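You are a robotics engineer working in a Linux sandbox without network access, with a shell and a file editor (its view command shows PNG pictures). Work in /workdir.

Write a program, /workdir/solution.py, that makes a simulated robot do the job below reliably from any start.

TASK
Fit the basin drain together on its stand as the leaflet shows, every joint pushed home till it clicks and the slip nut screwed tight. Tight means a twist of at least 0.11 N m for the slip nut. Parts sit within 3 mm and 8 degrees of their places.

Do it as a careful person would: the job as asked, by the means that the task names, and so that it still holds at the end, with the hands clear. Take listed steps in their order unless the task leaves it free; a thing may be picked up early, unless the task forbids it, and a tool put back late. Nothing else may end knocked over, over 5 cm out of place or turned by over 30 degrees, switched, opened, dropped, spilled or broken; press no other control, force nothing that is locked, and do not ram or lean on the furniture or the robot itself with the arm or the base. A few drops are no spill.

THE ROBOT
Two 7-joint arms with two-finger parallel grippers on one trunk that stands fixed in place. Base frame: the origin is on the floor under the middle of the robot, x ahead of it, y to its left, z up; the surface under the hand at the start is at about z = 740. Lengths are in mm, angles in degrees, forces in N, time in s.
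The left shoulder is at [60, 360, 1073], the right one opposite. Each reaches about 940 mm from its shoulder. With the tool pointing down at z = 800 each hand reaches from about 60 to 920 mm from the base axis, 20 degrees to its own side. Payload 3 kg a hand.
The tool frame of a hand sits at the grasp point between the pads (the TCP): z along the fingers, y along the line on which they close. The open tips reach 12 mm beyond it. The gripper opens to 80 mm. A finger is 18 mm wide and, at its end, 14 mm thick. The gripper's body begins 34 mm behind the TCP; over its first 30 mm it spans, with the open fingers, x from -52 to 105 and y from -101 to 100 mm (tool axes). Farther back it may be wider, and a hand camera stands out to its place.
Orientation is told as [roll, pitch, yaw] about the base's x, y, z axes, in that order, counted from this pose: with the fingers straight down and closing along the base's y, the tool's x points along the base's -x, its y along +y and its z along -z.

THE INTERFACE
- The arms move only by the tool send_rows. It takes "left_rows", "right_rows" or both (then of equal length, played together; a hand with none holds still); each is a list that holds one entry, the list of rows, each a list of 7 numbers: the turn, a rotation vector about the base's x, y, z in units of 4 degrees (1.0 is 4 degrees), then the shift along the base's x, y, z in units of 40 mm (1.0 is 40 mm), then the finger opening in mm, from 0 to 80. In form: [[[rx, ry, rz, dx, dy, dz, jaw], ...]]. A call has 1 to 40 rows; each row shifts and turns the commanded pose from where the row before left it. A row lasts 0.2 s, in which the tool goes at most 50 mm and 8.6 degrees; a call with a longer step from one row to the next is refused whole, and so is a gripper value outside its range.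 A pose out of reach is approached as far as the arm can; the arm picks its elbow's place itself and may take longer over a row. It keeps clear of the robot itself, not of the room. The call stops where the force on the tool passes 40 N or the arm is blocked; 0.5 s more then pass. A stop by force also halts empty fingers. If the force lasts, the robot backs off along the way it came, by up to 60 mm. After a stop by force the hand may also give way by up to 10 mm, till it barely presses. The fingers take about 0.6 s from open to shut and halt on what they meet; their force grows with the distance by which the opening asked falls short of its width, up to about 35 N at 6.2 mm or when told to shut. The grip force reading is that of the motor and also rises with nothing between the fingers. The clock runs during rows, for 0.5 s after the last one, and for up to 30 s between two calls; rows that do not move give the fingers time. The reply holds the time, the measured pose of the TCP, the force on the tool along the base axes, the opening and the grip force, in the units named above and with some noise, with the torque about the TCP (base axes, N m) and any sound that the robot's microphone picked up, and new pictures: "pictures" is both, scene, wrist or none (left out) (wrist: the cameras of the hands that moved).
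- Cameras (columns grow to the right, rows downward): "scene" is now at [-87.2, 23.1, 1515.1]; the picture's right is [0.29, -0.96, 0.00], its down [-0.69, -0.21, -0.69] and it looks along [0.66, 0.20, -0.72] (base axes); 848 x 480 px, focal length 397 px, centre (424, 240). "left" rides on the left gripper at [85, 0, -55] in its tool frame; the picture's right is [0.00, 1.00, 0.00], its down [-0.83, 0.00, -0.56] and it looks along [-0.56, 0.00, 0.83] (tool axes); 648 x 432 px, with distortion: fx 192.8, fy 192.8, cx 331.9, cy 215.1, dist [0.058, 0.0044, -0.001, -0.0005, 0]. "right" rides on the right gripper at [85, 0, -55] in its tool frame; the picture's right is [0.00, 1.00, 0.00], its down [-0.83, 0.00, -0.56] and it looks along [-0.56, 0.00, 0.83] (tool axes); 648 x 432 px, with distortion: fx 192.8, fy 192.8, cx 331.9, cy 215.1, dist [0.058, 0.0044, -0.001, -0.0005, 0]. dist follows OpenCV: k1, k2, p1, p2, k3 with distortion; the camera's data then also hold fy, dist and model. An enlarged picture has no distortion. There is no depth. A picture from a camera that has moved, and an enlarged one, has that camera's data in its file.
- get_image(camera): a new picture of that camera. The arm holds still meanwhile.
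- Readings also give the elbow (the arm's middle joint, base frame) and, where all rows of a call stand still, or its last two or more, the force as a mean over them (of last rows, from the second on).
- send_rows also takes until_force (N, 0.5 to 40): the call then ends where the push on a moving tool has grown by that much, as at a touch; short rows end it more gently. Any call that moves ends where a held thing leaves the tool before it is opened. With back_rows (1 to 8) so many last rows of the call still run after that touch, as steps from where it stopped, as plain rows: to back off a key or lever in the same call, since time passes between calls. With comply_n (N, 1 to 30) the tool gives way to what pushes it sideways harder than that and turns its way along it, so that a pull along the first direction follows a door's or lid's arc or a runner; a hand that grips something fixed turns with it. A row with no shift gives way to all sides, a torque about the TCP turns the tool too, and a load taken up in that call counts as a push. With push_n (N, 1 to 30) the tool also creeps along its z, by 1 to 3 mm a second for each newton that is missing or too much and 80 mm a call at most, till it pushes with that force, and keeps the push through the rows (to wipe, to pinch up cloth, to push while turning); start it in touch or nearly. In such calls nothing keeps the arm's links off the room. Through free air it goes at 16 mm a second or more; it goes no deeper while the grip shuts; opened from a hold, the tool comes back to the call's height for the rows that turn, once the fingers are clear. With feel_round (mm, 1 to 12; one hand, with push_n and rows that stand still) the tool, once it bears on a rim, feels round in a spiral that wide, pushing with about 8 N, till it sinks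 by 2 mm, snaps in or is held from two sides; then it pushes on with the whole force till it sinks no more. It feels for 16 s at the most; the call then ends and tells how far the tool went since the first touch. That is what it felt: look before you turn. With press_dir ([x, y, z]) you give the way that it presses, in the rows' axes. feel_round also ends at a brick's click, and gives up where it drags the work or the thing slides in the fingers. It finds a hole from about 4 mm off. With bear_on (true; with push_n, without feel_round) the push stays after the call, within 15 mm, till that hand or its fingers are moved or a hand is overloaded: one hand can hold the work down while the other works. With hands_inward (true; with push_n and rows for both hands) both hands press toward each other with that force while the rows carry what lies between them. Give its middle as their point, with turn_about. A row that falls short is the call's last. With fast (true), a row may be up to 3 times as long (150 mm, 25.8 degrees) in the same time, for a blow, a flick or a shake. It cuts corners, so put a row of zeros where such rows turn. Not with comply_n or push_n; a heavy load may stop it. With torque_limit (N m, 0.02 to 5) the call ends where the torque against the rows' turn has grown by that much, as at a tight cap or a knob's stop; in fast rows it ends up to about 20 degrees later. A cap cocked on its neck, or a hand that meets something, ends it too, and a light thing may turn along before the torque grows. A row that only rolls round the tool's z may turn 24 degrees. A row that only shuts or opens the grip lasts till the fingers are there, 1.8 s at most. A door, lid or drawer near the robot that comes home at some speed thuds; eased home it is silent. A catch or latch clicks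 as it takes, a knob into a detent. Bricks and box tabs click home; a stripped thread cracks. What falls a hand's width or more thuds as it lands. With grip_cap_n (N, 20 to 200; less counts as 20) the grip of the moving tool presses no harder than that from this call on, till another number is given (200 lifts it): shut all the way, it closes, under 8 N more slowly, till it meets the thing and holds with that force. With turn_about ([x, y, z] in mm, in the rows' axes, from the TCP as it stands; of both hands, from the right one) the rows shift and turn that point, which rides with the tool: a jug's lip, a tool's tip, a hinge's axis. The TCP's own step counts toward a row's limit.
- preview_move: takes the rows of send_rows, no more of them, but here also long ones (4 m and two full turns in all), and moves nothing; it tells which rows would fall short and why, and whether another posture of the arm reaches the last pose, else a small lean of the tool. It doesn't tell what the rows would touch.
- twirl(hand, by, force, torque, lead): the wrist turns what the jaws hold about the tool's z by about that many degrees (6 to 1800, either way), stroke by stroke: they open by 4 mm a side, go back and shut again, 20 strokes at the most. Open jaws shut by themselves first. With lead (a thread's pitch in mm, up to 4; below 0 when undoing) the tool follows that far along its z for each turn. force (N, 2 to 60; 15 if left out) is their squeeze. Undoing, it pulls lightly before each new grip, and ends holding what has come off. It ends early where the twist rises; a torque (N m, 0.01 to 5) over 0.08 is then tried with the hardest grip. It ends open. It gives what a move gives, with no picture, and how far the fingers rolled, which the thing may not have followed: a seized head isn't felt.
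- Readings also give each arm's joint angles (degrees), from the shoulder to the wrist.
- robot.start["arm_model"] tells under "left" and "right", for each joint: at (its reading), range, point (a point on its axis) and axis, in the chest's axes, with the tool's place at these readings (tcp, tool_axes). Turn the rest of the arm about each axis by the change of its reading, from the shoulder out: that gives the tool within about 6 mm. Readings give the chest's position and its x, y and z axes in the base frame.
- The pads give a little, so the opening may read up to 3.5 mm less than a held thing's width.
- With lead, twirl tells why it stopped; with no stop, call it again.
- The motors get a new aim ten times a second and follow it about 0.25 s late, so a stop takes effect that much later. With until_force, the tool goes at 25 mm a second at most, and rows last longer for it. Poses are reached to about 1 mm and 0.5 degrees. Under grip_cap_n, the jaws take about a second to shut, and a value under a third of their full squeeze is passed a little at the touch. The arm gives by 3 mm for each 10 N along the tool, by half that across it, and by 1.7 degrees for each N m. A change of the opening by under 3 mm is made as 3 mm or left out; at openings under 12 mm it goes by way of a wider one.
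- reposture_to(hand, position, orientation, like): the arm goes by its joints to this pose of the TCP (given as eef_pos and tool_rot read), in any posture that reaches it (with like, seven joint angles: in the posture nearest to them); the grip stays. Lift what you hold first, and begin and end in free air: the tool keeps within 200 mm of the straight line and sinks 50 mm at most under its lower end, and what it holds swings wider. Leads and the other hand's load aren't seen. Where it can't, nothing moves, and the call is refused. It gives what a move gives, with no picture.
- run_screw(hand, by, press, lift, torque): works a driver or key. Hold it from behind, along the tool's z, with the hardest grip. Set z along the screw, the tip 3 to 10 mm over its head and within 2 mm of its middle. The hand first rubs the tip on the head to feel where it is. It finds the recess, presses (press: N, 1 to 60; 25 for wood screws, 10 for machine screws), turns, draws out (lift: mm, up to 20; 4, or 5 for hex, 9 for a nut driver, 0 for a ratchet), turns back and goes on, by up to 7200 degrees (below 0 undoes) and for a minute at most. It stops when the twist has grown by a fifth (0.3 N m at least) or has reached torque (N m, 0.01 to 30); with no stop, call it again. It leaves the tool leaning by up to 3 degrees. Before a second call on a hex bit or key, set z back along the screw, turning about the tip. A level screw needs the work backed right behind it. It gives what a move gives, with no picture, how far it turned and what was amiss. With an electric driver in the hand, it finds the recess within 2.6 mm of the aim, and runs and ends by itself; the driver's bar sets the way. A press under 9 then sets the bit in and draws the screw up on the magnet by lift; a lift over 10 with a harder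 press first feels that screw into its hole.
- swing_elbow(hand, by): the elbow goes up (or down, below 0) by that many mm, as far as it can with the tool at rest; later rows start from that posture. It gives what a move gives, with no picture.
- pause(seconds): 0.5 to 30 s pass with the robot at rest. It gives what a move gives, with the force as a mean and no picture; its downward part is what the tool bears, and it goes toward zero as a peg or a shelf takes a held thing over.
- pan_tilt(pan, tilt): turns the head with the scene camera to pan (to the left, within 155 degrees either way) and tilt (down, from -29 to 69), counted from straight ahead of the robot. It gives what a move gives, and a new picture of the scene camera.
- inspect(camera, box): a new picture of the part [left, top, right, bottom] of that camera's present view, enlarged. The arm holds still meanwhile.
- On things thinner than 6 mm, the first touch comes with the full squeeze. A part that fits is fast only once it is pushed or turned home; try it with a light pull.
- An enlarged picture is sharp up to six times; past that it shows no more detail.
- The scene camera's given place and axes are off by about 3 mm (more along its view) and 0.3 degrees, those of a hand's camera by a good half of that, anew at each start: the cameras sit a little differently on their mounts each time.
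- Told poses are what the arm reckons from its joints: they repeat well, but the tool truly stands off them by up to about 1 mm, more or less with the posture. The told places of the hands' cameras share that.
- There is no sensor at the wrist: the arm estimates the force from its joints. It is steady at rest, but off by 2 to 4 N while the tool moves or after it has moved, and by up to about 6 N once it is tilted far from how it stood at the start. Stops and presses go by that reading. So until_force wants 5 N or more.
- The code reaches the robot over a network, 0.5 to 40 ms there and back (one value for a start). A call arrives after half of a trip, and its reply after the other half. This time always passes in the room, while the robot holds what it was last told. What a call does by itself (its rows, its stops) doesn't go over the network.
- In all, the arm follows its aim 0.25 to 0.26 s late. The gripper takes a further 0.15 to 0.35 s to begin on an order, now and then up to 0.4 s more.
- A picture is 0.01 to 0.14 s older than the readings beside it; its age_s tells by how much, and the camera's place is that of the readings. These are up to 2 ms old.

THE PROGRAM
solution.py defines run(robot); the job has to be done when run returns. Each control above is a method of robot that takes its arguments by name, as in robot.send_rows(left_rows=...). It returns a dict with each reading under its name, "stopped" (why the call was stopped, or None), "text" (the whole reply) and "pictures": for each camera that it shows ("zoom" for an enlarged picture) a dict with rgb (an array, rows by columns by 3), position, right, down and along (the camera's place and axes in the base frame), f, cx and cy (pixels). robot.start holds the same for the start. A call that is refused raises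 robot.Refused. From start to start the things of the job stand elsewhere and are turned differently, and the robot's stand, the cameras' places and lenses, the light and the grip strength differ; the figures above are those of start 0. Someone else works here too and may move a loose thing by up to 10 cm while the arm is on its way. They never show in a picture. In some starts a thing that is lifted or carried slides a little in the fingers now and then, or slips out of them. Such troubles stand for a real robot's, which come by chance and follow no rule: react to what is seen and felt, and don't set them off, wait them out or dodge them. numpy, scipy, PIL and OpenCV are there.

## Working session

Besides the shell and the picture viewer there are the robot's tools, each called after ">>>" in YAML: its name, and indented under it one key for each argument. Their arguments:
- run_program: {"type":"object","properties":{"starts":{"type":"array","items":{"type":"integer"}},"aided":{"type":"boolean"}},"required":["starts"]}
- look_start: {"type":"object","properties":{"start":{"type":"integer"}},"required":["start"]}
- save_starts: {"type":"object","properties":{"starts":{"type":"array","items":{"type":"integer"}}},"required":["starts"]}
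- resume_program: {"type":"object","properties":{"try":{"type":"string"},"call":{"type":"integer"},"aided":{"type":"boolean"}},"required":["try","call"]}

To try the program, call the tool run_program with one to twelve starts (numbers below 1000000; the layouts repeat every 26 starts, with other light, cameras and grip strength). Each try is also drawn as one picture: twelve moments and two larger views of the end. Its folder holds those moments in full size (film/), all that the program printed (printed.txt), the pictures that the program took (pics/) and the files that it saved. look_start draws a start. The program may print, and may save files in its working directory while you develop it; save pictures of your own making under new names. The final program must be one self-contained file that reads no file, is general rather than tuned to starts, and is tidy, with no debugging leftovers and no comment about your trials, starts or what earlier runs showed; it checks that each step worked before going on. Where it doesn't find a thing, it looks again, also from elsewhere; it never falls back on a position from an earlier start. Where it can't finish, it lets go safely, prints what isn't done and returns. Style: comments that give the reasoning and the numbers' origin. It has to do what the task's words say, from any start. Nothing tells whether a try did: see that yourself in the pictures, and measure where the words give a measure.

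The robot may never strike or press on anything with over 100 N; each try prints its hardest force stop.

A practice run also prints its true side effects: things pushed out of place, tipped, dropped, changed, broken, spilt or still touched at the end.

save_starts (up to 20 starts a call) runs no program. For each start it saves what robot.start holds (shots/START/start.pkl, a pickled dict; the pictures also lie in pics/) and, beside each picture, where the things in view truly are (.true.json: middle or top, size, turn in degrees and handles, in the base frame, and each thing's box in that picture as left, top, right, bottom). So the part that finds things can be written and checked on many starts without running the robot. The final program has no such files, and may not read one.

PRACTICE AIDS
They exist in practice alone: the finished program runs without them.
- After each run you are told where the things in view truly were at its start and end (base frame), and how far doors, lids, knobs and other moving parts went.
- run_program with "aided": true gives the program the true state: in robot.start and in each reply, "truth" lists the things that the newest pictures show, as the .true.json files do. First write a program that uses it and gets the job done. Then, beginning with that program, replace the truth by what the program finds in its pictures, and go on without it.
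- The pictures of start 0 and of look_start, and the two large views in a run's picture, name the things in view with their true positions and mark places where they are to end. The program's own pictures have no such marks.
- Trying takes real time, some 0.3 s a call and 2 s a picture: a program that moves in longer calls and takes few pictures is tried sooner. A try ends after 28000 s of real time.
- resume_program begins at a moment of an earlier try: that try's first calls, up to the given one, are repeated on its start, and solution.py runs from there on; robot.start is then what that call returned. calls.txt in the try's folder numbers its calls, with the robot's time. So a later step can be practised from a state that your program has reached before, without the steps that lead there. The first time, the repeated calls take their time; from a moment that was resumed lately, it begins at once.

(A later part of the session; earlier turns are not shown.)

>>> run_program:
  starts: [155,156,157,158,159,160,161,162,163,164,165,166]

```text
start 155: the program ran to its end; ended at 961 s after 507 calls; force stops 0; side effects: none; picture: runs/039_start155/film.png
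truly, at the start (base frame, mm): drain stand middle [775.0, 188.0, 763.0], turned -90.0 degrees; chrome tailpiece middle [894.0, 567.0, 795.0], turned 139.0 degrees; medium drain pipe middle [643.0, 315.0, 764.0], turned 168.0 degrees; sanitary tee middle [863.0, 452.0, 768.0], turned -113.0 degrees; long drain pipe middle [630.0, 55.0, 764.0], turned -135.0 degrees; drain trap middle [720.0, -109.0, 769.0], turned 164.0 degrees; trap adapter middle [668.0, 200.0, 763.0], turned 90.0 degrees; slip nut middle [668.0, 433.0, 748.0], turned 125.0 degrees; short drain pipe middle [650.0, 135.0, 769.0], turned -90.0 degrees; test cap middle [706.0, 526.0, 750.0], turned -19.0 degrees
truly, at the end (base frame, mm): drain stand middle [774.0, 185.0, 763.0], turned -92.0 degrees; chrome tailpiece middle [768.0, 44.0, 910.0], turned 96.0 degrees; medium drain pipe middle [778.0, 288.0, 807.0], turned 77.0 degrees; sanitary tee middle [777.0, 271.0, 882.0], turned -92.0 degrees; long drain pipe middle [774.0, 193.0, 889.0], turned 178.0 degrees; drain trap middle [770.0, 88.0, 839.0], turned 30.0 degrees; trap adapter middle [768.0, 44.0, 872.0], turned 8.0 degrees; slip nut middle [768.0, 44.0, 891.0], turned -87.0 degrees; short drain pipe middle [778.0, 287.0, 948.0], turned -17.0 degrees; test cap middle [778.0, 287.0, 971.0], turned 98.0 degrees

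start 156: the program ran to its end; ended at 839 s after 427 calls; force stops 0; side effects: none; picture: runs/039_start156/film.png
truly, at the start (base frame, mm): drain stand middle [722.0, 189.0, 763.0], turned -89.0 degrees; chrome tailpiece middle [612.0, 569.0, 795.0], turned 152.0 degrees; medium drain pipe middle [693.0, 447.0, 764.0], turned 127.0 degrees; sanitary tee middle [831.0, 504.0, 768.0], turned -105.0 degrees; long drain pipe middle [575.0, -44.0, 764.0], turned 169.0 degrees; drain trap middle [719.0, -98.0, 769.0], turned 179.0 degrees; trap adapter middle [595.0, 286.0, 763.0], turned 104.0 degrees; slip nut middle [600.0, 382.0, 748.0], turned 31.0 degrees; short drain pipe middle [591.0, 70.0, 764.0], turned 52.0 degrees; test cap middle [586.0, 498.0, 750.0], turned -79.0 degrees
truly, at the end (base frame, mm): drain stand middle [722.0, 191.0, 763.0], turned -89.0 degrees; chrome tailpiece middle [725.0, 50.0, 910.0], turned -147.0 degrees; medium drain pipe middle [721.0, 294.0, 807.0], turned 76.0 degrees; sanitary tee middle [721.0, 277.0, 882.0], turned -89.0 degrees; long drain pipe middle [723.0, 200.0, 889.0], turned -179.0 degrees; drain trap middle [724.0, 94.0, 839.0], turned 76.0 degrees; trap adapter middle [725.0, 50.0, 872.0], turned 74.0 degrees; slip nut middle [725.0, 50.0, 891.0], turned -13.0 degrees; short drain pipe middle [721.0, 294.0, 948.0], turned 76.0 degrees; test cap middle [721.0, 294.0, 971.0], turned 57.0 degrees

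start 157: the program ran to its end; ended at 931 s after 483 calls; force stops 0; side effects: none; picture: runs/039_start157/film.png
truly, at the start (base frame, mm): drain stand middle [754.0, 287.0, 763.0], turned -84.0 degrees; chrome tailpiece middle [588.0, 522.0, 795.0], turned 72.0 degrees; medium drain pipe middle [693.0, 536.0, 764.0], turned -23.0 degrees; sanitary tee middle [808.0, 552.0, 768.0], turned -36.0 degrees; long drain pipe middle [582.0, 30.0, 764.0], turned -136.0 degrees; drain trap middle [774.0, -24.0, 769.0], turned -175.0 degrees; trap adapter middle [571.0, 360.0, 763.0], turned -67.0 degrees; slip nut middle [654.0, 679.0, 748.0], turned -38.0 degrees; short drain pipe middle [577.0, 166.0, 764.0], turned 102.0 degrees; test cap middle [767.0, 724.0, 750.0], turned 80.0 degrees
truly, at the end (base frame, mm):

start 158: the program ran to its end; ended at 912 s after 477 calls; force stops 0; side effects: none; picture: runs/039_start158/film.png
truly, at the start (base frame, mm): drain stand middle [751.0, 185.0, 763.0], turned -87.0 degrees; chrome tailpiece middle [582.0, 522.0, 795.0], turned -103.0 degrees; medium drain pipe middle [551.0, 190.0, 764.0], turned -167.0 degrees; sanitary tee middle [700.0, 478.0, 768.0], turned 165.0 degrees; long drain pipe middle [597.0, 23.0, 764.0], turned 22.0 degrees; drain trap middle [746.0, -133.0, 769.0], turned -178.0 degrees; trap adapter middle [612.0, 296.0, 763.0], turned 156.0 degrees; slip nut middle [590.0, 386.0, 748.0], turned -119.0 degrees; short drain pipe middle [606.0, -108.0, 764.0], turned 163.0 degrees; test cap middle [604.0, 630.0, 750.0], turned -135.0 degrees
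truly, at the end (base frame, mm): drain stand middle [748.0, 188.0, 763.0], turned -87.0 degrees; chrome tailpiece middle [755.0, 46.0, 910.0], turned -8.0 degrees; medium drain pipe middle [742.0, 290.0, 807.0], turned 78.0 degrees; sanitary tee middle [743.0, 273.0, 882.0], turned -87.0 degrees; long drain pipe middle [747.0, 196.0, 889.0], turned -177.0 degrees; drain trap middle [753.0, 91.0, 839.0], turned 168.0 degrees; trap adapter middle [755.0, 46.0, 872.0], turned 143.0 degrees; slip nut middle [756.0, 46.0, 891.0], turned -160.0 degrees; short drain pipe middle [742.0, 290.0, 948.0], turned 77.0 degrees; test cap middle [742.0, 290.0, 971.0], turned 93.0 degrees

start 159: the program ran to its end; ended at 766 s after 348 calls; force stops 0; side effects: none; picture: runs/039_start159/film.png
truly, at the start (base frame, mm): drain stand middle [725.0, 188.0, 763.0], turned -90.0 degrees; chrome tailpiece middle [873.0, 175.0, 795.0], turned -13.0 degrees; medium drain pipe middle [709.0, 479.0, 764.0], turned 172.0 degrees; sanitary tee middle [597.0, 419.0, 768.0], turned -179.0 degrees; long drain pipe middle [604.0, 213.0, 764.0], turned 122.0 degrees; drain trap middle [677.0, -102.0, 769.0], turned 161.0 degrees; trap adapter middle [616.0, 308.0, 763.0], turned -93.0 degrees; slip nut middle [843.0, 405.0, 748.0], turned -107.0 degrees; short drain pipe middle [608.0, 55.0, 769.0], turned -89.0 degrees; test cap middle [724.0, 575.0, 750.0], turned 33.0 degrees
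truly, at the end (base frame, mm): drain stand middle [729.0, 191.0, 763.0], turned -90.0 degrees; chrome tailpiece middle [873.0, 175.0, 795.0], turned -13.0 degrees; medium drain pipe middle [728.0, 294.0, 807.0], turned 90.0 degrees; sanitary tee middle [728.0, 277.0, 882.0], turned -90.0 degrees; long drain pipe middle [728.0, 200.0, 889.0], turned -180.0 degrees; drain trap middle [729.0, 94.0, 839.0], turned 17.0 degrees; trap adapter middle [729.0, 50.0, 872.0], turned -32.0 degrees; slip nut middle [843.0, 405.0, 748.0], turned -107.0 degrees; short drain pipe middle [608.0, 55.0, 769.0], turned -89.0 degrees; test cap middle [724.0, 575.0, 750.0], turned 33.0 degrees
Stopped, as no way to take the tailpiece.  Not done: fit the tailpiece; fit the slip nut; tighten the slip nut; fit the short pipe; fit the cap; put the stand back

start 160: the program ran to its end; ended at 977 s after 533 calls; force stops 0; side effects: none; picture: runs/039_start160/film.png
truly, at the start (base frame, mm): drain stand middle [744.0, 172.0, 763.0], turned -88.0 degrees; chrome tailpiece middle [765.0, 448.0, 795.0], turned -174.0 degrees; medium drain pipe middle [663.0, 557.0, 764.0], turned 147.0 degrees; sanitary tee middle [872.0, 476.0, 768.0], turned 109.0 degrees; long drain pipe middle [577.0, -93.0, 764.0], turned 128.0 degrees; drain trap middle [732.0, -144.0, 769.0], turned -176.0 degrees; trap adapter middle [596.0, 291.0, 763.0], turned 117.0 degrees; slip nut middle [626.0, 399.0, 748.0], turned 145.0 degrees; short drain pipe middle [594.0, 47.0, 764.0], turned 102.0 degrees; test cap middle [575.0, 543.0, 750.0], turned -84.0 degrees; leaflet middle [969.0, 54.0, 873.0], turned -101.0 degrees
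truly, at the end (base frame, mm):

start 161: the program ran to its end; ended at 863 s after 442 calls; force stops 0; side effects: none; picture: runs/039_start161/film.png
truly, at the start (base frame, mm): drain stand middle [735.0, 180.0, 763.0], turned -84.0 degrees; chrome tailpiece middle [775.0, 403.0, 795.0], turned 110.0 degrees; medium drain pipe middle [594.0, 553.0, 764.0], turned -174.0 degrees; sanitary tee middle [703.0, 490.0, 768.0], turned 96.0 degrees; long drain pipe middle [584.0, -119.0, 764.0], turned 33.0 degrees; drain trap middle [730.0, -130.0, 769.0], turned -178.0 degrees; trap adapter middle [590.0, 191.0, 763.0], turned -56.0 degrees; slip nut middle [591.0, 326.0, 748.0], turned -67.0 degrees; short drain pipe middle [596.0, 52.0, 764.0], turned 76.0 degrees; test cap middle [695.0, 621.0, 750.0], turned -13.0 degrees
truly, at the end (base frame, mm):

start 162: the program ran to its end; ended at 951 s after 496 calls; force stops 0; side effects: none; picture: runs/039_start162/film.png
truly, at the start (base frame, mm): drain stand middle [743.0, 175.0, 763.0], turned -94.0 degrees; chrome tailpiece middle [750.0, 483.0, 795.0], turned -68.0 degrees; medium drain pipe middle [597.0, 305.0, 764.0], turned 35.0 degrees; sanitary tee middle [864.0, 442.0, 768.0], turned 87.0 degrees; long drain pipe middle [572.0, 58.0, 764.0], turned 29.0 degrees; drain trap middle [746.0, -111.0, 769.0], turned 171.0 degrees; trap adapter middle [599.0, 173.0, 763.0], turned -102.0 degrees; slip nut middle [656.0, 407.0, 748.0], turned 84.0 degrees; short drain pipe middle [576.0, -42.0, 764.0], turned 43.0 degrees; test cap middle [562.0, 443.0, 750.0], turned -141.0 degrees; leaflet middle [978.0, 122.0, 873.0], turned -92.0 degrees
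truly, at the end (base frame, mm): drain stand middle [741.0, 175.0, 763.0], turned -93.0 degrees; chrome tailpiece middle [733.0, 33.0, 910.0], turned 64.0 degrees; medium drain pipe middle [746.0, 277.0, 807.0], turned 88.0 degrees; sanitary tee middle [745.0, 260.0, 882.0], turned -93.0 degrees; long drain pipe middle [741.0, 183.0, 889.0], turned 177.0 degrees; drain trap middle [735.0, 78.0, 839.0], turned 141.0 degrees; trap adapter middle [733.0, 33.0, 872.0], turned 2.0 degrees; slip nut middle [733.0, 33.0, 891.0], turned 22.0 degrees; short drain pipe middle [746.0, 277.0, 948.0], turned 89.0 degrees; test cap middle [746.0, 277.0, 971.0], turned -167.0 degrees

start 163: the program ran to its end; ended at 831 s after 434 calls; force stops 0; side effects: none; picture: runs/039_start163/film.png
truly, at the start (base frame, mm): drain stand middle [725.0, 188.0, 763.0], turned -90.0 degrees; chrome tailpiece middle [610.0, 631.0, 795.0], turned 22.0 degrees; medium drain pipe middle [630.0, 518.0, 764.0], turned 122.0 degrees; sanitary tee middle [785.0, 426.0, 768.0], turned 9.0 degrees; long drain pipe middle [574.0, 25.0, 764.0], turned -31.0 degrees; drain trap middle [731.0, -119.0, 769.0], turned -166.0 degrees; trap adapter middle [590.0, 291.0, 763.0], turned 39.0 degrees; slip nut middle [594.0, 377.0, 748.0], turned -80.0 degrees; short drain pipe middle [593.0, 165.0, 764.0], turned -63.0 degrees; test cap middle [775.0, 562.0, 750.0], turned -31.0 degrees
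truly, at the end (base frame, mm):

start 164: the program ran to its end; ended at 814 s after 423 calls; force stops 0; side effects: none; picture: runs/039_start164/film.png
truly, at the start (base frame, mm): drain stand middle [725.0, 187.0, 763.0], turned -90.0 degrees; chrome tailpiece middle [741.0, 399.0, 795.0], turned 176.0 degrees; medium drain pipe middle [606.0, 362.0, 764.0], turned -33.0 degrees; sanitary tee middle [831.0, 389.0, 768.0], turned 173.0 degrees; long drain pipe middle [573.0, -89.0, 764.0], turned 170.0 degrees; drain trap middle [740.0, -127.0, 769.0], turned -162.0 degrees; trap adapter middle [607.0, 255.0, 763.0], turned -92.0 degrees; slip nut middle [653.0, 517.0, 748.0], turned -69.0 degrees; short drain pipe middle [598.0, 74.0, 764.0], turned 69.0 degrees; test cap middle [843.0, 501.0, 750.0], turned -84.0 degrees
truly, at the end (base frame, mm): drain stand middle [725.0, 193.0, 763.0], turned -90.0 degrees; chrome tailpiece middle [723.0, 51.0, 910.0], turned 171.0 degrees; medium drain pipe middle [724.0, 296.0, 807.0], turned 105.0 degrees; sanitary tee middle [724.0, 279.0, 882.0], turned -90.0 degrees; long drain pipe middle [724.0, 201.0, 889.0], turned 180.0 degrees; drain trap middle [724.0, 96.0, 839.0], turned 35.0 degrees; trap adapter middle [723.0, 51.0, 872.0], turned 147.0 degrees; slip nut middle [723.0, 51.0, 891.0], turned -102.0 degrees; short drain pipe middle [724.0, 295.0, 948.0], turned 75.0 degrees; test cap middle [724.0, 295.0, 971.0], turned 80.0 degrees

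start 165: the program ran to its end; ended at 911 s after 467 calls; force stops 0; side effects: none; picture: runs/039_start165/film.png
truly, at the start (base frame, mm): drain stand middle [741.0, 183.0, 763.0], turned -93.0 degrees; chrome tailpiece middle [667.0, 410.0, 795.0], turned 30.0 degrees; medium drain pipe middle [600.0, 392.0, 778.0], turned -75.0 degrees; sanitary tee middle [837.0, 448.0, 768.0], turned 53.0 degrees; long drain pipe middle [598.0, 20.0, 764.0], turned 44.0 degrees; drain trap middle [712.0, -146.0, 769.0], turned -177.0 degrees; trap adapter middle [612.0, 262.0, 763.0], turned -121.0 degrees; slip nut middle [661.0, 497.0, 748.0], turned -6.0 degrees; short drain pipe middle [588.0, 169.0, 764.0], turned -102.0 degrees; test cap middle [693.0, 589.0, 750.0], turned 10.0 degrees
truly, at the end (base frame, mm): drain stand middle [743.0, 186.0, 763.0], turned -92.0 degrees; chrome tailpiece middle [735.0, 44.0, 910.0], turned -16.0 degrees; medium drain pipe middle [747.0, 288.0, 807.0], turned -77.0 degrees; sanitary tee middle [746.0, 271.0, 882.0], turned -93.0 degrees; long drain pipe middle [742.0, 194.0, 889.0], turned 178.0 degrees; drain trap middle [738.0, 89.0, 839.0], turned 63.0 degrees; trap adapter middle [736.0, 44.0, 872.0], turned 47.0 degrees; slip nut middle [736.0, 44.0, 891.0], turned -173.0 degrees; short drain pipe middle [747.0, 288.0, 948.0], turned 87.0 degrees; test cap middle [747.0, 288.0, 971.0], turned -26.0 degrees

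start 166: the program ran to its end; ended at 962 s after 471 calls; force stops 0; side effects: none; picture: runs/039_start166/film.png
truly, at the start (base frame, mm): drain stand middle [769.0, 233.0, 763.0], turned -97.0 degrees; chrome tailpiece middle [769.0, 464.0, 795.0], turned -137.0 degrees; medium drain pipe middle [548.0, 551.0, 764.0], turned 56.0 degrees; sanitary tee middle [665.0, 503.0, 768.0], turned 2.0 degrees; long drain pipe middle [622.0, 15.0, 764.0], turned -20.0 degrees; drain trap middle [791.0, -82.0, 769.0], turned 160.0 degrees; trap adapter middle [571.0, 256.0, 763.0], turned 142.0 degrees; slip nut middle [855.0, 532.0, 748.0], turned 113.0 degrees; short drain pipe middle [593.0, 162.0, 764.0], turned 166.0 degrees; test cap middle [624.0, 650.0, 750.0], turned 28.0 degrees
truly, at the end (base frame, mm): drain stand middle [761.0, 232.0, 763.0], turned -100.0 degrees; chrome tailpiece middle [735.0, 92.0, 910.0], turned -84.0 degrees; medium drain pipe middle [779.0, 333.0, 807.0], turned 125.0 degrees; sanitary tee middle [776.0, 316.0, 882.0], turned -100.0 degrees; long drain pipe middle [762.0, 240.0, 889.0], turned 170.0 degrees; drain trap middle [743.0, 137.0, 839.0], turned 93.0 degrees; trap adapter middle [735.0, 92.0, 872.0], turned -76.0 degrees; slip nut middle [735.0, 92.0, 891.0], turned 73.0 degrees; short drain pipe middle [779.0, 333.0, 948.0], turned 95.0 degrees; test cap middle [779.0, 333.0, 971.0], turned 153.0 degrees; lead plug middle [617.0, -430.0, 746.0], turned -90.0 degrees; lead plug middle [578.0, -479.0, 746.0], turned -90.0 degrees
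```

```bash
cd /workdir; python3 - <<'E'
from PIL import Image
ims=[Image.open(f'runs/039_start{s}/film.png') for s in (157,160,161,163)]
print(ims[0].size)
out=Image.new('RGB',(1280,1600))
for i,im in enumerate(ims):
    out.paste(im.crop((0,600,1280,1000)),(0,400*i))
out.save('dev/m.png')
E
ls runs/039_start157 runs/039_start157/film | head -40; for s in 155 156 157 158 159 160 161 162 163 164 165 166; do echo $s $(cat runs/039_start$s/printed.txt | head -3); done
```

```text
(1280, 1000)
runs/039_start157:
calls.txt
film
film.png
pics
printed.txt
solution.py

runs/039_start157/film:
00_0s.png
01_45s.png
02_72s.png
03_119s.png
04_168s.png
05_213s.png
06_307s.png
07_382s.png
08_534s.png
09_734s.png
10_816s.png
11_931s.png
155
156
157
158
159 Stopped, as no way to take the tailpiece. Not done: fit the tailpiece; fit the slip nut; tighten the slip nut; fit the short pipe; fit the cap; put the stand back
160
161
162
163
164
165
166
```

View /workdir/dev/m.png

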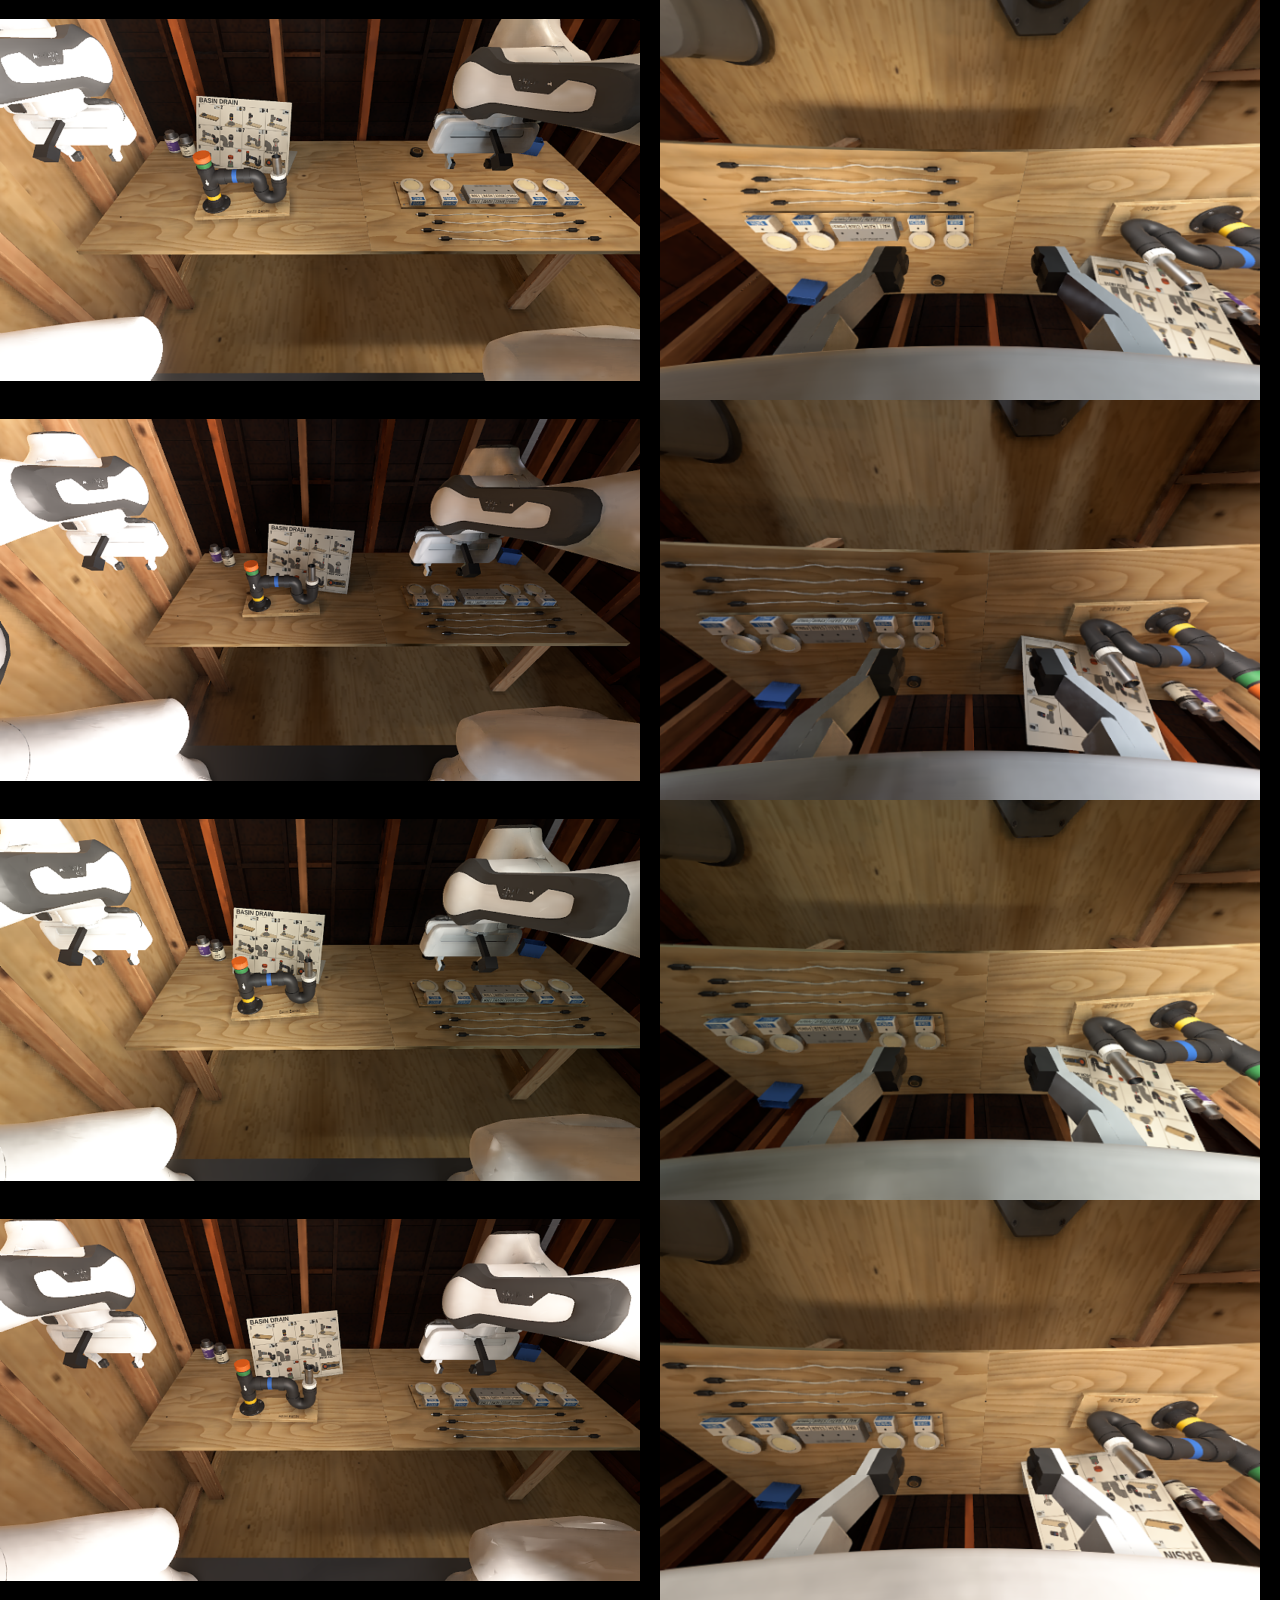

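View /workdir/runs/039_start159/film.png

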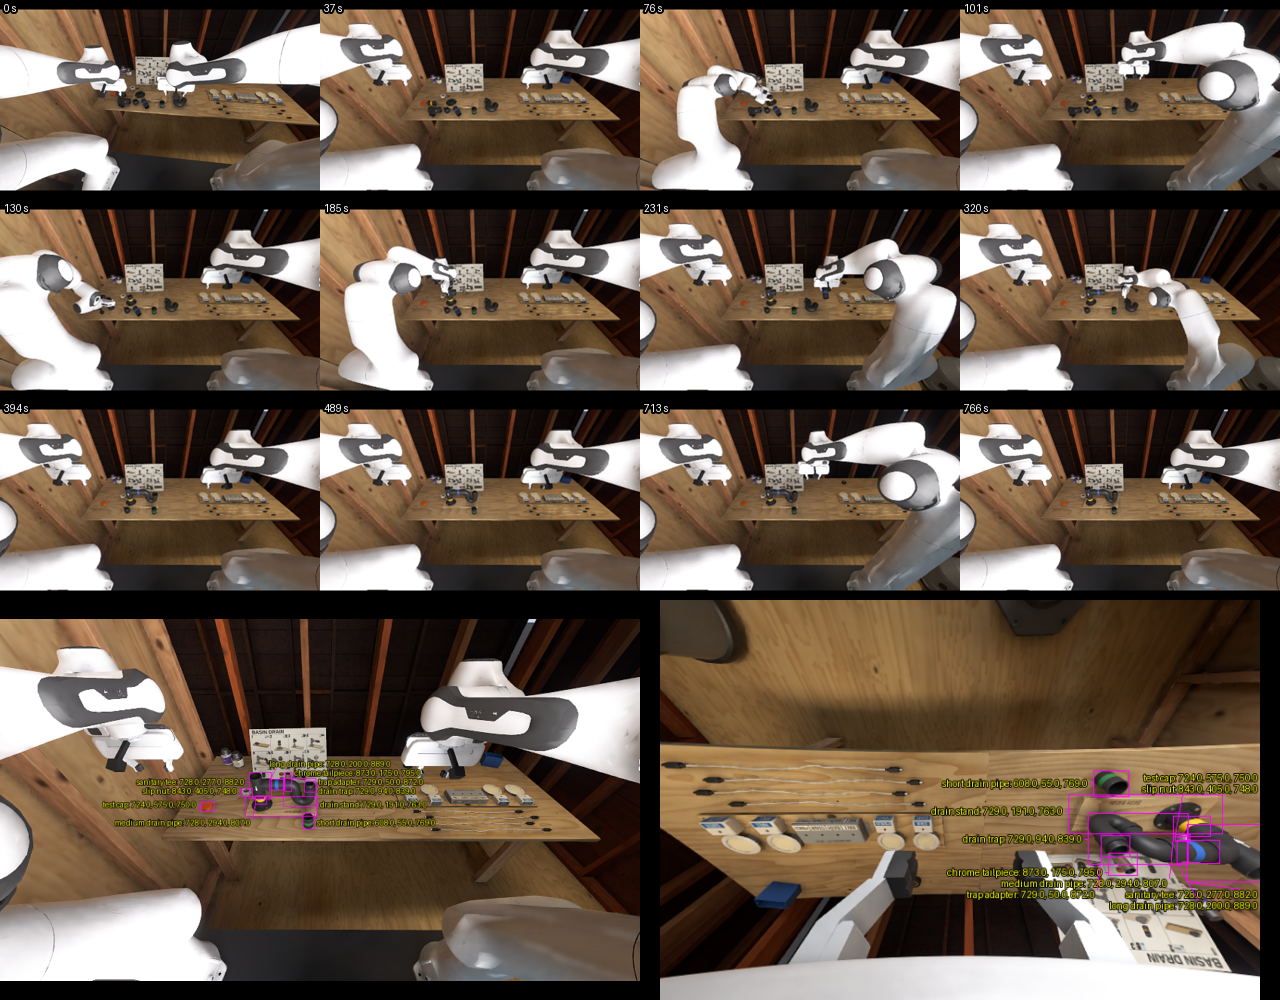

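```bash
cd /workdir/dev; cat f_dev.py; cat mkd.sh; cat t_kin.py; cat both.sh; cat l.sh; ./mkd.sh
```

```text
# ============ development wrapper
import pickle, time, traceback, base64
np.set_printoptions(precision=1,suppress=True,linewidth=250)
TN={'stand':'drain stand','medium pipe':'medium drain pipe','tee':'sanitary tee','long pipe':'long drain pipe','trap':'drain trap','adapter':'trap adapter','tailpiece':'chrome tailpiece','slip nut':'slip nut','short pipe':'short drain pipe','cap':'test cap'}
class D: truths={}; f=None; n=0; truth={}; name=''; job=None; k=0; view=None; im=None
def log(*a): print(*a,file=D.f,flush=True)
def tr(*names): return ' | '.join('%s %s y%s t%s'%(n[:4],[int(c) for c in D.truth[TN[n]]['centre']],D.truth[TN[n]]['yaw'],D.truth[TN[n]]['tilt']) for n in names if TN.get(n) in D.truth)
class Spy:
    def __init__(s,r): s.r=r; s.start=r.start; s.Refused=r.Refused
    def __getattr__(s,c):
        def f(**k):
            D.n+=1
            try: r=getattr(s.r,c)(**k)
            except s.r.Refused as e: D.n-=1; log('REFUSED',c,k,e); raise
            for t in r.get('truth') or []: D.truth[t['name']]=t
            if c=='inspect': D.truths[D.n]=dict(D.truth)
            if c in('send_rows','reposture_to','twirl'):
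                h=k.get('hand') or ('left' if 'left_rows' in k else 'right')
                o={a:np.round(b,2).tolist() for a,b in k.items() if a not in('hand','left_rows','right_rows','pictures','position','orientation','like','press_dir','turn_about')}
                known=('t:','left_','right_','chest','head','left joints','right joints','stops so far','truth')
                extra=[l.replace('the force on the tool changed by as much as was asked','FORCE').split('; the commanded')[0] for l in r['text'].split('\n') if l and not l.startswith(known)]
                dq=' dq%.0f'%np.abs(np.array(k['like'])-r[h+'_joint angles']).max() if 'like' in k else ''
                log('  %d %s %s t%.0f'%(D.n,c[:4],h[0],r['t']),o or '',np.array(r[h+'_eef_pos']),np.array(r[h+'_tool_rot']),'F',np.array(r[h+'_ft_force']),'w%.1f'%r[h+'_grip_width']+dq,extra or '',tr(D.name,'stand') if o or extra else '')
            return r
        return f
def rgb_of(v):
    l,a,b=cv2.split(v.tones); g=l-(a-b)/3
    return np.clip(np.exp(np.dstack([g-b,g,g+a]))-10,0,255).astype(np.uint8).copy()
def flush():
    if D.view is not None: cv2.imwrite('v%03d.jpg'%D.k,D.im)
    D.view=None
def mark(v,shape,others=Shape(),col=(0,255,0)):
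    if v is not D.view:
        flush(); D.view=v; D.im=rgb_of(v); D.k=D.n
    for u in v.pixels(v.outline(shape,others)[0]): cv2.circle(D.im,tuple(int(x) for x in np.round(u*16)),10,col,-1,cv2.LINE_AA,4)
def wrap(cls,name,after):
    old=getattr(cls,name) if isinstance(cls,type) else cls[name]
    def new(*a,**k):
        t=time.process_time(); r=old(*a,**k); after(r,time.process_time()-t,*a,**k); return r
    if isinstance(cls,type): setattr(cls,name,new)
    else: cls[name]=new
def pname(part): return next((n for n,p in PARTS.items() if p is part),'stand')
def err(n,T):
    c=place(T,(np.array([102.5,0,23.5]) if n=='stand' else PARTS[n].middle)[None])[0]
    return '%s err%s'%(c,c-D.truth[TN[n]]['centre'] if TN.get(n) in D.truth else '')
def a_search(r,t,view,part,others,area,expected=None):
    log('search',pname(part),'v%03d m%.2f'%(D.n,r[1]),'' if r[0] is None else err(pname(part),r[0]),'%.1fs'%t)
    mark(view,part.shape.at(r[0] if r[0] is not None else np.eye(4)),others)
D.fits=[]
def a_settle(r,t,view,shape,T,play,others,*a,**k):
    if play is not ON_BENCH and play is not LEANING:
        n=next((n for n,p in PARTS.items() if p.shape is shape),'stand'); d,w=gap(T,r[0])
        if play[0]==9: return
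        if play[1]==2 and play[2]!=6: D.fits.append((view,r)); return
        log('settle',n,'v%03d e%.2f'%(D.n,r[1]),'moved',d,w,err(n,r[0]),'yaw%.1f'%heading(r[0][:3,0])); mark(view,shape.at(r[0]),others,(0,255,0) if n=='stand' else (0,255,255))
_hold=Workplace.see_hold
def see_hold(self):
    was=self.load.hold; D.fits=[]
    try: return _hold(self)
    finally:
        if self.load and D.fits:
            log('hold',self.load.name,'v%03d'%D.n,'%.2f best %.2f n%d'%(D.fits[-1][1][1],max(r[1] for v,r in D.fits),len(D.fits)),'moved',*gap(was,self.load.hold),err(self.load.name,self.carried())); mark(D.fits[0][0],self.load.part.shape.at(self.carried()),Shape(),(255,0,255))
Workplace.see_hold=see_hold
def snapshot(self):
    l=self.load
    return dict(n=D.n,at=dict(self.at),fitted=dict(self.fitted),rough=set(self.rough),mounts=self.mounts,offsets=dict(self.offsets),load=l and (l.hand,l.name,l.hold,l.width),now={k:v for k,v in self.now.items() if k.startswith(('left','right'))},truth=dict(D.truth))
D.records=[]
def a_look(r,t,self,hand,P,margin):
    import sys; D.records.append({**snapshot(self),'kind':sys._getframe(2).f_code.co_name,'hand':hand})
wrap(Body,'look',a_look)
def a_dip(home,t,self,seat,way):
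    hand=self.load.hand; D.records.append({**snapshot(self),'kind':'dip','hand':hand,'home':home}); d=gap(home,self.tool(hand))[0]; log('dip',self.load.name,'off',d-way*(d@way),'short %.1f'%(-d@way))
wrap(Job,'feel_in',a_dip)
wrap(Job,'attach',lambda r,t,self,name,seat: self.load and seat is not None and D.records.append({**snapshot(self),'kind':'seated','hand':self.load.hand}))
def a_plan(r,t,arms,rooms,name,T,*a):
    log('plan',name,None if r is None else (r[0],'hold',grasps_of(name).poses[r[1]][:3,3],'z',(T@grasps_of(name).poses[r[1]])[:3,2],'q',r[2].round(),None if r[3] is None else r[3][0][:3,3]),'%.1fs'%t)
G=globals(); wrap(G,'search',a_search); wrap(G,'settle',a_settle); wrap(G,'plan_pick',a_plan)
_persist=Job.persist
def persist(self,step,tries=8):
    name=getattr(step,'args',['tighten' if getattr(step,'__name__','')=='tighten' else 'end'])[0]
    if D.skip and name!=D.skip: return None
    D.skip=None
    D.name={'tighten':'slip nut'}.get(name,name); D.job=self; log('=====',name,'call',D.n,'cpu %.0f'%time.process_time())
    st={k:v for k,v in self.__dict__.items() if k not in('robot','now','parts','arms')}
    st['lenses']={k:{**v,'rgb':v['rgb'].shape} for k,v in st['lenses'].items()}
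    if self.load is None: pickle.dump((st,D.model,name),open('state_%d.pkl'%D.n,'wb'))
    return _persist(self,step,min(tries,G.get('TRIES',8)))
Job.persist=persist; D.skip=None; D.troubles=[]
def t_init(self,*a):
    Exception.__init__(self,*a); log('TROUBLE',D.n,*a); D.troubles.append('%d %s'%(D.n,a[0]))
Trouble.__init__=t_init
def a_strokes(r,t,*a): log('strokes',None if r is None else (r[0],r[2],r[1][:3,2],r[3].round()),'%.1fs'%t)
wrap(G,'plan_strokes',a_strokes)
wrap(G,'plan_drag',lambda r,t,*a: log('drag',r and (r[0],r[2],r[3].round()),'%.1fs'%t))
wrap(Body,'see_fingers',lambda r,t,self,hand: log('fingers',hand,self.offsets.get(hand)))
wrap(Job,'see_nut',lambda r,t,*a: log('nut down %.1f'%r))
def a_confirm(r,t,view,part,T,others,reach=6.0):
    if reach==9.0: D.conf.append('%s %.2f'%(pname(part)[:3],r[1]))
D.conf=[]; wrap(G,'confirm',a_confirm)
def a_survey(r,t,self): log('survey',' '.join(D.conf),'bias',self.bias,'wall %.0f'%self.wall); D.conf=[]
wrap(Workplace,'survey',a_survey)
_run=run; _init=Job.__init__
def run(robot):
    D.f=open('log.txt','w'); spy=Spy(robot)
    for t in robot.start.get('truth') or []: D.truth[t['name']]=t
    if 'STATE' in G:
        st,D.model,D.skip=pickle.loads(base64.b64decode(STATE)); D.n=CALL
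        st['lenses']={k:{**v,'rgb':np.zeros(v['rgb'],np.uint8)} for k,v in st['lenses'].items()}
        spy.start={**robot.start,'arm_model':D.model,'pictures':st['lenses']}
        def init(self,r):
            _init(self,r); self.__dict__.update(st)
            self.parts['stand']=make_stand(sum((PARTS[n].shape.at(T) for n,T in self.fitted.items()), Shape()))
        Job.__init__=init
    else: D.model=robot.start['arm_model']
    try: _run(spy)
    except Exception: log(traceback.format_exc()); print(traceback.format_exc()[-400:])
    pickle.dump(D.records,open('records.pkl','wb')); pickle.dump(D.truths,open('truths.pkl','wb')); flush(); log('cpu %.0f'%time.process_time()); print('; '.join(D.troubles)[:200])
#!/bin/bash
# mkd.sh [state.pkl] [extra.py] : dev build
cd /workdir/dev; cat a_geom.py b_arm.py c_vision.py d_plan.py e_job.py f_dev.py > ../solution.py
for a in "$@"; do case $a in *.pkl) n=${a##*_}; echo "STATE='$(base64 -w0 $a)'; CALL=${n%.pkl}" >> ../solution.py;; *) cat $a >> ../solution.py;; esac; done
python3 -m py_compile ../solution.py
from t_plan import *
import resource,warnings; warnings.simplefilter('ignore')
exec(open('e_job.py').read())
class Fake:
    class Refused(Exception): pass
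    def __init__(s,st):
        s.start=st; s.now=dict(st); chest=pose(np.array(st['chest axes']).T,st['chest position']); s.A={h:Arm(st['arm_model'][h],chest) for h in HANDS}; s.n=0; s.job=None; s.want=50; s.turned=0
    def set(s,h,q):
        T=s.A[h].chain(np.array(q)[None])[0][0]; s.now[h+'_joint angles']=list(q); s.now[h+'_eef_pos']=T[:3,3]
        s.now[h+'_tool_rot']=Rotation.from_matrix(T[:3,:3]@TOOL_DOWN).as_euler('xyz',degrees=True); s.n+=1
        return {**s.now,'stopped':None,'text':'heard: snap'}
    def reposture_to(s,hand,position,orientation,like): return s.set(hand,like)
    def send_rows(s,turn_about=(0,0,0),torque_limit=None,**k):
        h='left' if 'left_rows' in k else 'right'; rows=np.array(k[h+'_rows'][0]); q=np.array(s.now[h+'_joint angles'],float); T=s.A[h].chain(q[None])[0][0]
        s.now[h+'_grip_width']=rows[-1,6] or s.want; ab=T[:3,:3].T@np.array(turn_about,float)
        if torque_limit:
            s.turned+=1
            if s.turned>2: return {**s.set(h,q),'stopped':'torque'}
        for r in rows:
            T=moved(turn(r[:3]*4,1,T[:3,3]+T[:3,:3]@ab)@T,r[3:6]*40); Q,ok=s.A[h].solve(T[None],q); q=Q[0]
        if not ok[0]: OUT.append('(unreached)')
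        return s.set(h,q)
OUT=[]
def wrap(cls,name,after):
    old=getattr(cls,name) if isinstance(cls,type) else cls[name]
    def new(*a,**k):
        r=old(*a,**k); after(r,*a,**k); return r
    if isinstance(cls,type): setattr(cls,name,new)
    else: cls[name]=new
wrap(globals(),'plan_pick',lambda p,arms,rooms,n,T,*a: OUT.append('%s:%s'%(n[:3],'%s%s'%(p[0][0],'' if p[3] is None else '>') if p else 'NONE')))
wrap(Job,'draw_stand',lambda r,j,by: norm(by)>20 and OUT.append('d%.0f'%norm(by)))
wrap(globals(),'plan_drag',lambda p,*a,**k: OUT.append('drag:%s'%((p[0],p[2].round().tolist()) if p else 'NONE',)))
wrap(globals(),'plan_strokes',lambda p,*a: OUT.append('str:%s'%('%s%d'%(p[0][0],p[2]) if p else 'NONE')))
class KJob(Job):
    def survey(s):
        for h in HANDS: s.park(h)
    def see_part(s,*a): pass
    def see_stand(s,*a,**k): pass
    def see_hold(s): return True
    def see_tailpiece(s,h): pass
    def see_joint(s,h,n): return s.at['stand']@JOINTS[n].seat
    def see_nut(s,h): return 6.5*(s.robot.turned>0)
    def grip(s,h,w): s.robot.want=w-1; Job.grip(s,h,w)
def trial(s,change=None):
    st,at=layout(s); r=Fake(st); j=KJob(r); OUT.clear(); t0=time.time()
    if change: change(at)
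    for h in HANDS: j.park(h)
    j.at=at; j.wall={1:830,21:778}.get(s,731); j.front=min(place(T,PARTS[n].skin)[:,0].min() for n,T in at.items())
    for n in [*list(JOINTS)[:7],'tighten',*list(JOINTS)[7:]]:
        tr=j.persist(j.tighten if n=='tighten' else functools.partial(j.fit,n),tries=1)
        if tr:
            OUT.append('<<%s>>'%tr); j.load=None; j.at.pop(n,None); j.back_away()
            if n!='tighten': j.attach(n,NUT_LOOSE if n=='slip nut' else JOINTS[n].seat)
    print(s,' '.join(OUT),'slid%.0f'%norm(j.drawn),'%d calls %.0fs %dMB'%(r.n,time.time()-t0,resource.getrusage(0).ru_maxrss/1024),flush=True)
if __name__=='__main__':
    for s in map(int,sys.argv[1:]): trial(s)
#!/bin/bash
export OMP_NUM_THREADS=1; f=$1; shift; l=${@:-$(seq 0 25)}; echo $l | tr ' ' '\n' | xargs -P2 -n1 python3 $f 2>&1 | grep -v "^ \|^Traceback" | sort -n | cut -c1-260
#!/bin/bash
# l.sh RUN FROMCALL TOCALL [nofilter]
awk -v a=$2 -v b=$3 '/^  [0-9]+ /{n=$1} /^=====/{n=$(NF-2)} n>=a&&n<=b' /workdir/runs/$1/log.txt | sed 's/ | stan.*//; s/stopped in row/row/; s/ (left hand)//; s/ (right hand)//; s/until_force/uf/' | grep -v "${4:-^survey\|repo}" | tr -s ' ' | cut -c1-${W:-210}
```

>>> run_program:
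  starts: [159]
  aided: true

```text
start 159: the program ran to its end; ended at 993 s after 430 calls; force stops 0; side effects: none; picture: runs/040_start159/film.png
truly, at the start (base frame, mm): drain stand middle [725.0, 188.0, 763.0], turned -90.0 degrees; chrome tailpiece middle [873.0, 175.0, 795.0], turned -13.0 degrees; medium drain pipe middle [709.0, 479.0, 764.0], turned 172.0 degrees; sanitary tee middle [597.0, 419.0, 768.0], turned -179.0 degrees; long drain pipe middle [604.0, 213.0, 764.0], turned 122.0 degrees; drain trap middle [677.0, -102.0, 769.0], turned 161.0 degrees; trap adapter middle [616.0, 308.0, 763.0], turned -93.0 degrees; slip nut middle [843.0, 405.0, 748.0], turned -107.0 degrees; short drain pipe middle [608.0, 55.0, 769.0], turned -89.0 degrees; test cap middle [724.0, 575.0, 750.0], turned 33.0 degrees
truly, at the end (base frame, mm): drain stand middle [626.0, 361.0, 763.0], turned -88.0 degrees; chrome tailpiece middle [873.0, 175.0, 795.0], turned -13.0 degrees; medium drain pipe middle [621.0, 463.0, 807.0], turned 92.0 degrees; sanitary tee middle [622.0, 447.0, 882.0], turned -88.0 degrees; long drain pipe middle [624.0, 369.0, 889.0], turned -178.0 degrees; drain trap middle [628.0, 264.0, 839.0], turned 10.0 degrees; trap adapter middle [630.0, 219.0, 872.0], turned -30.0 degrees; slip nut middle [843.0, 405.0, 748.0], turned -107.0 degrees; short drain pipe middle [608.0, 55.0, 769.0], turned -89.0 degrees; test cap middle [724.0, 575.0, 750.0], turned 33.0 degrees
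Stopped, as the tailpiece is not where it was.  Not done: fit the tailpiece; fit the slip nut; tighten the slip nut; fit the short pipe; fit the cap; put the stand back
80 the part slipped out of the fingers; 278 no way to take the tailpiece; 289 no way to take the tailpiece; 300 no way to take the tailpiece; 311 no way to take the tailpiece; 369 the tailpiece is not
```

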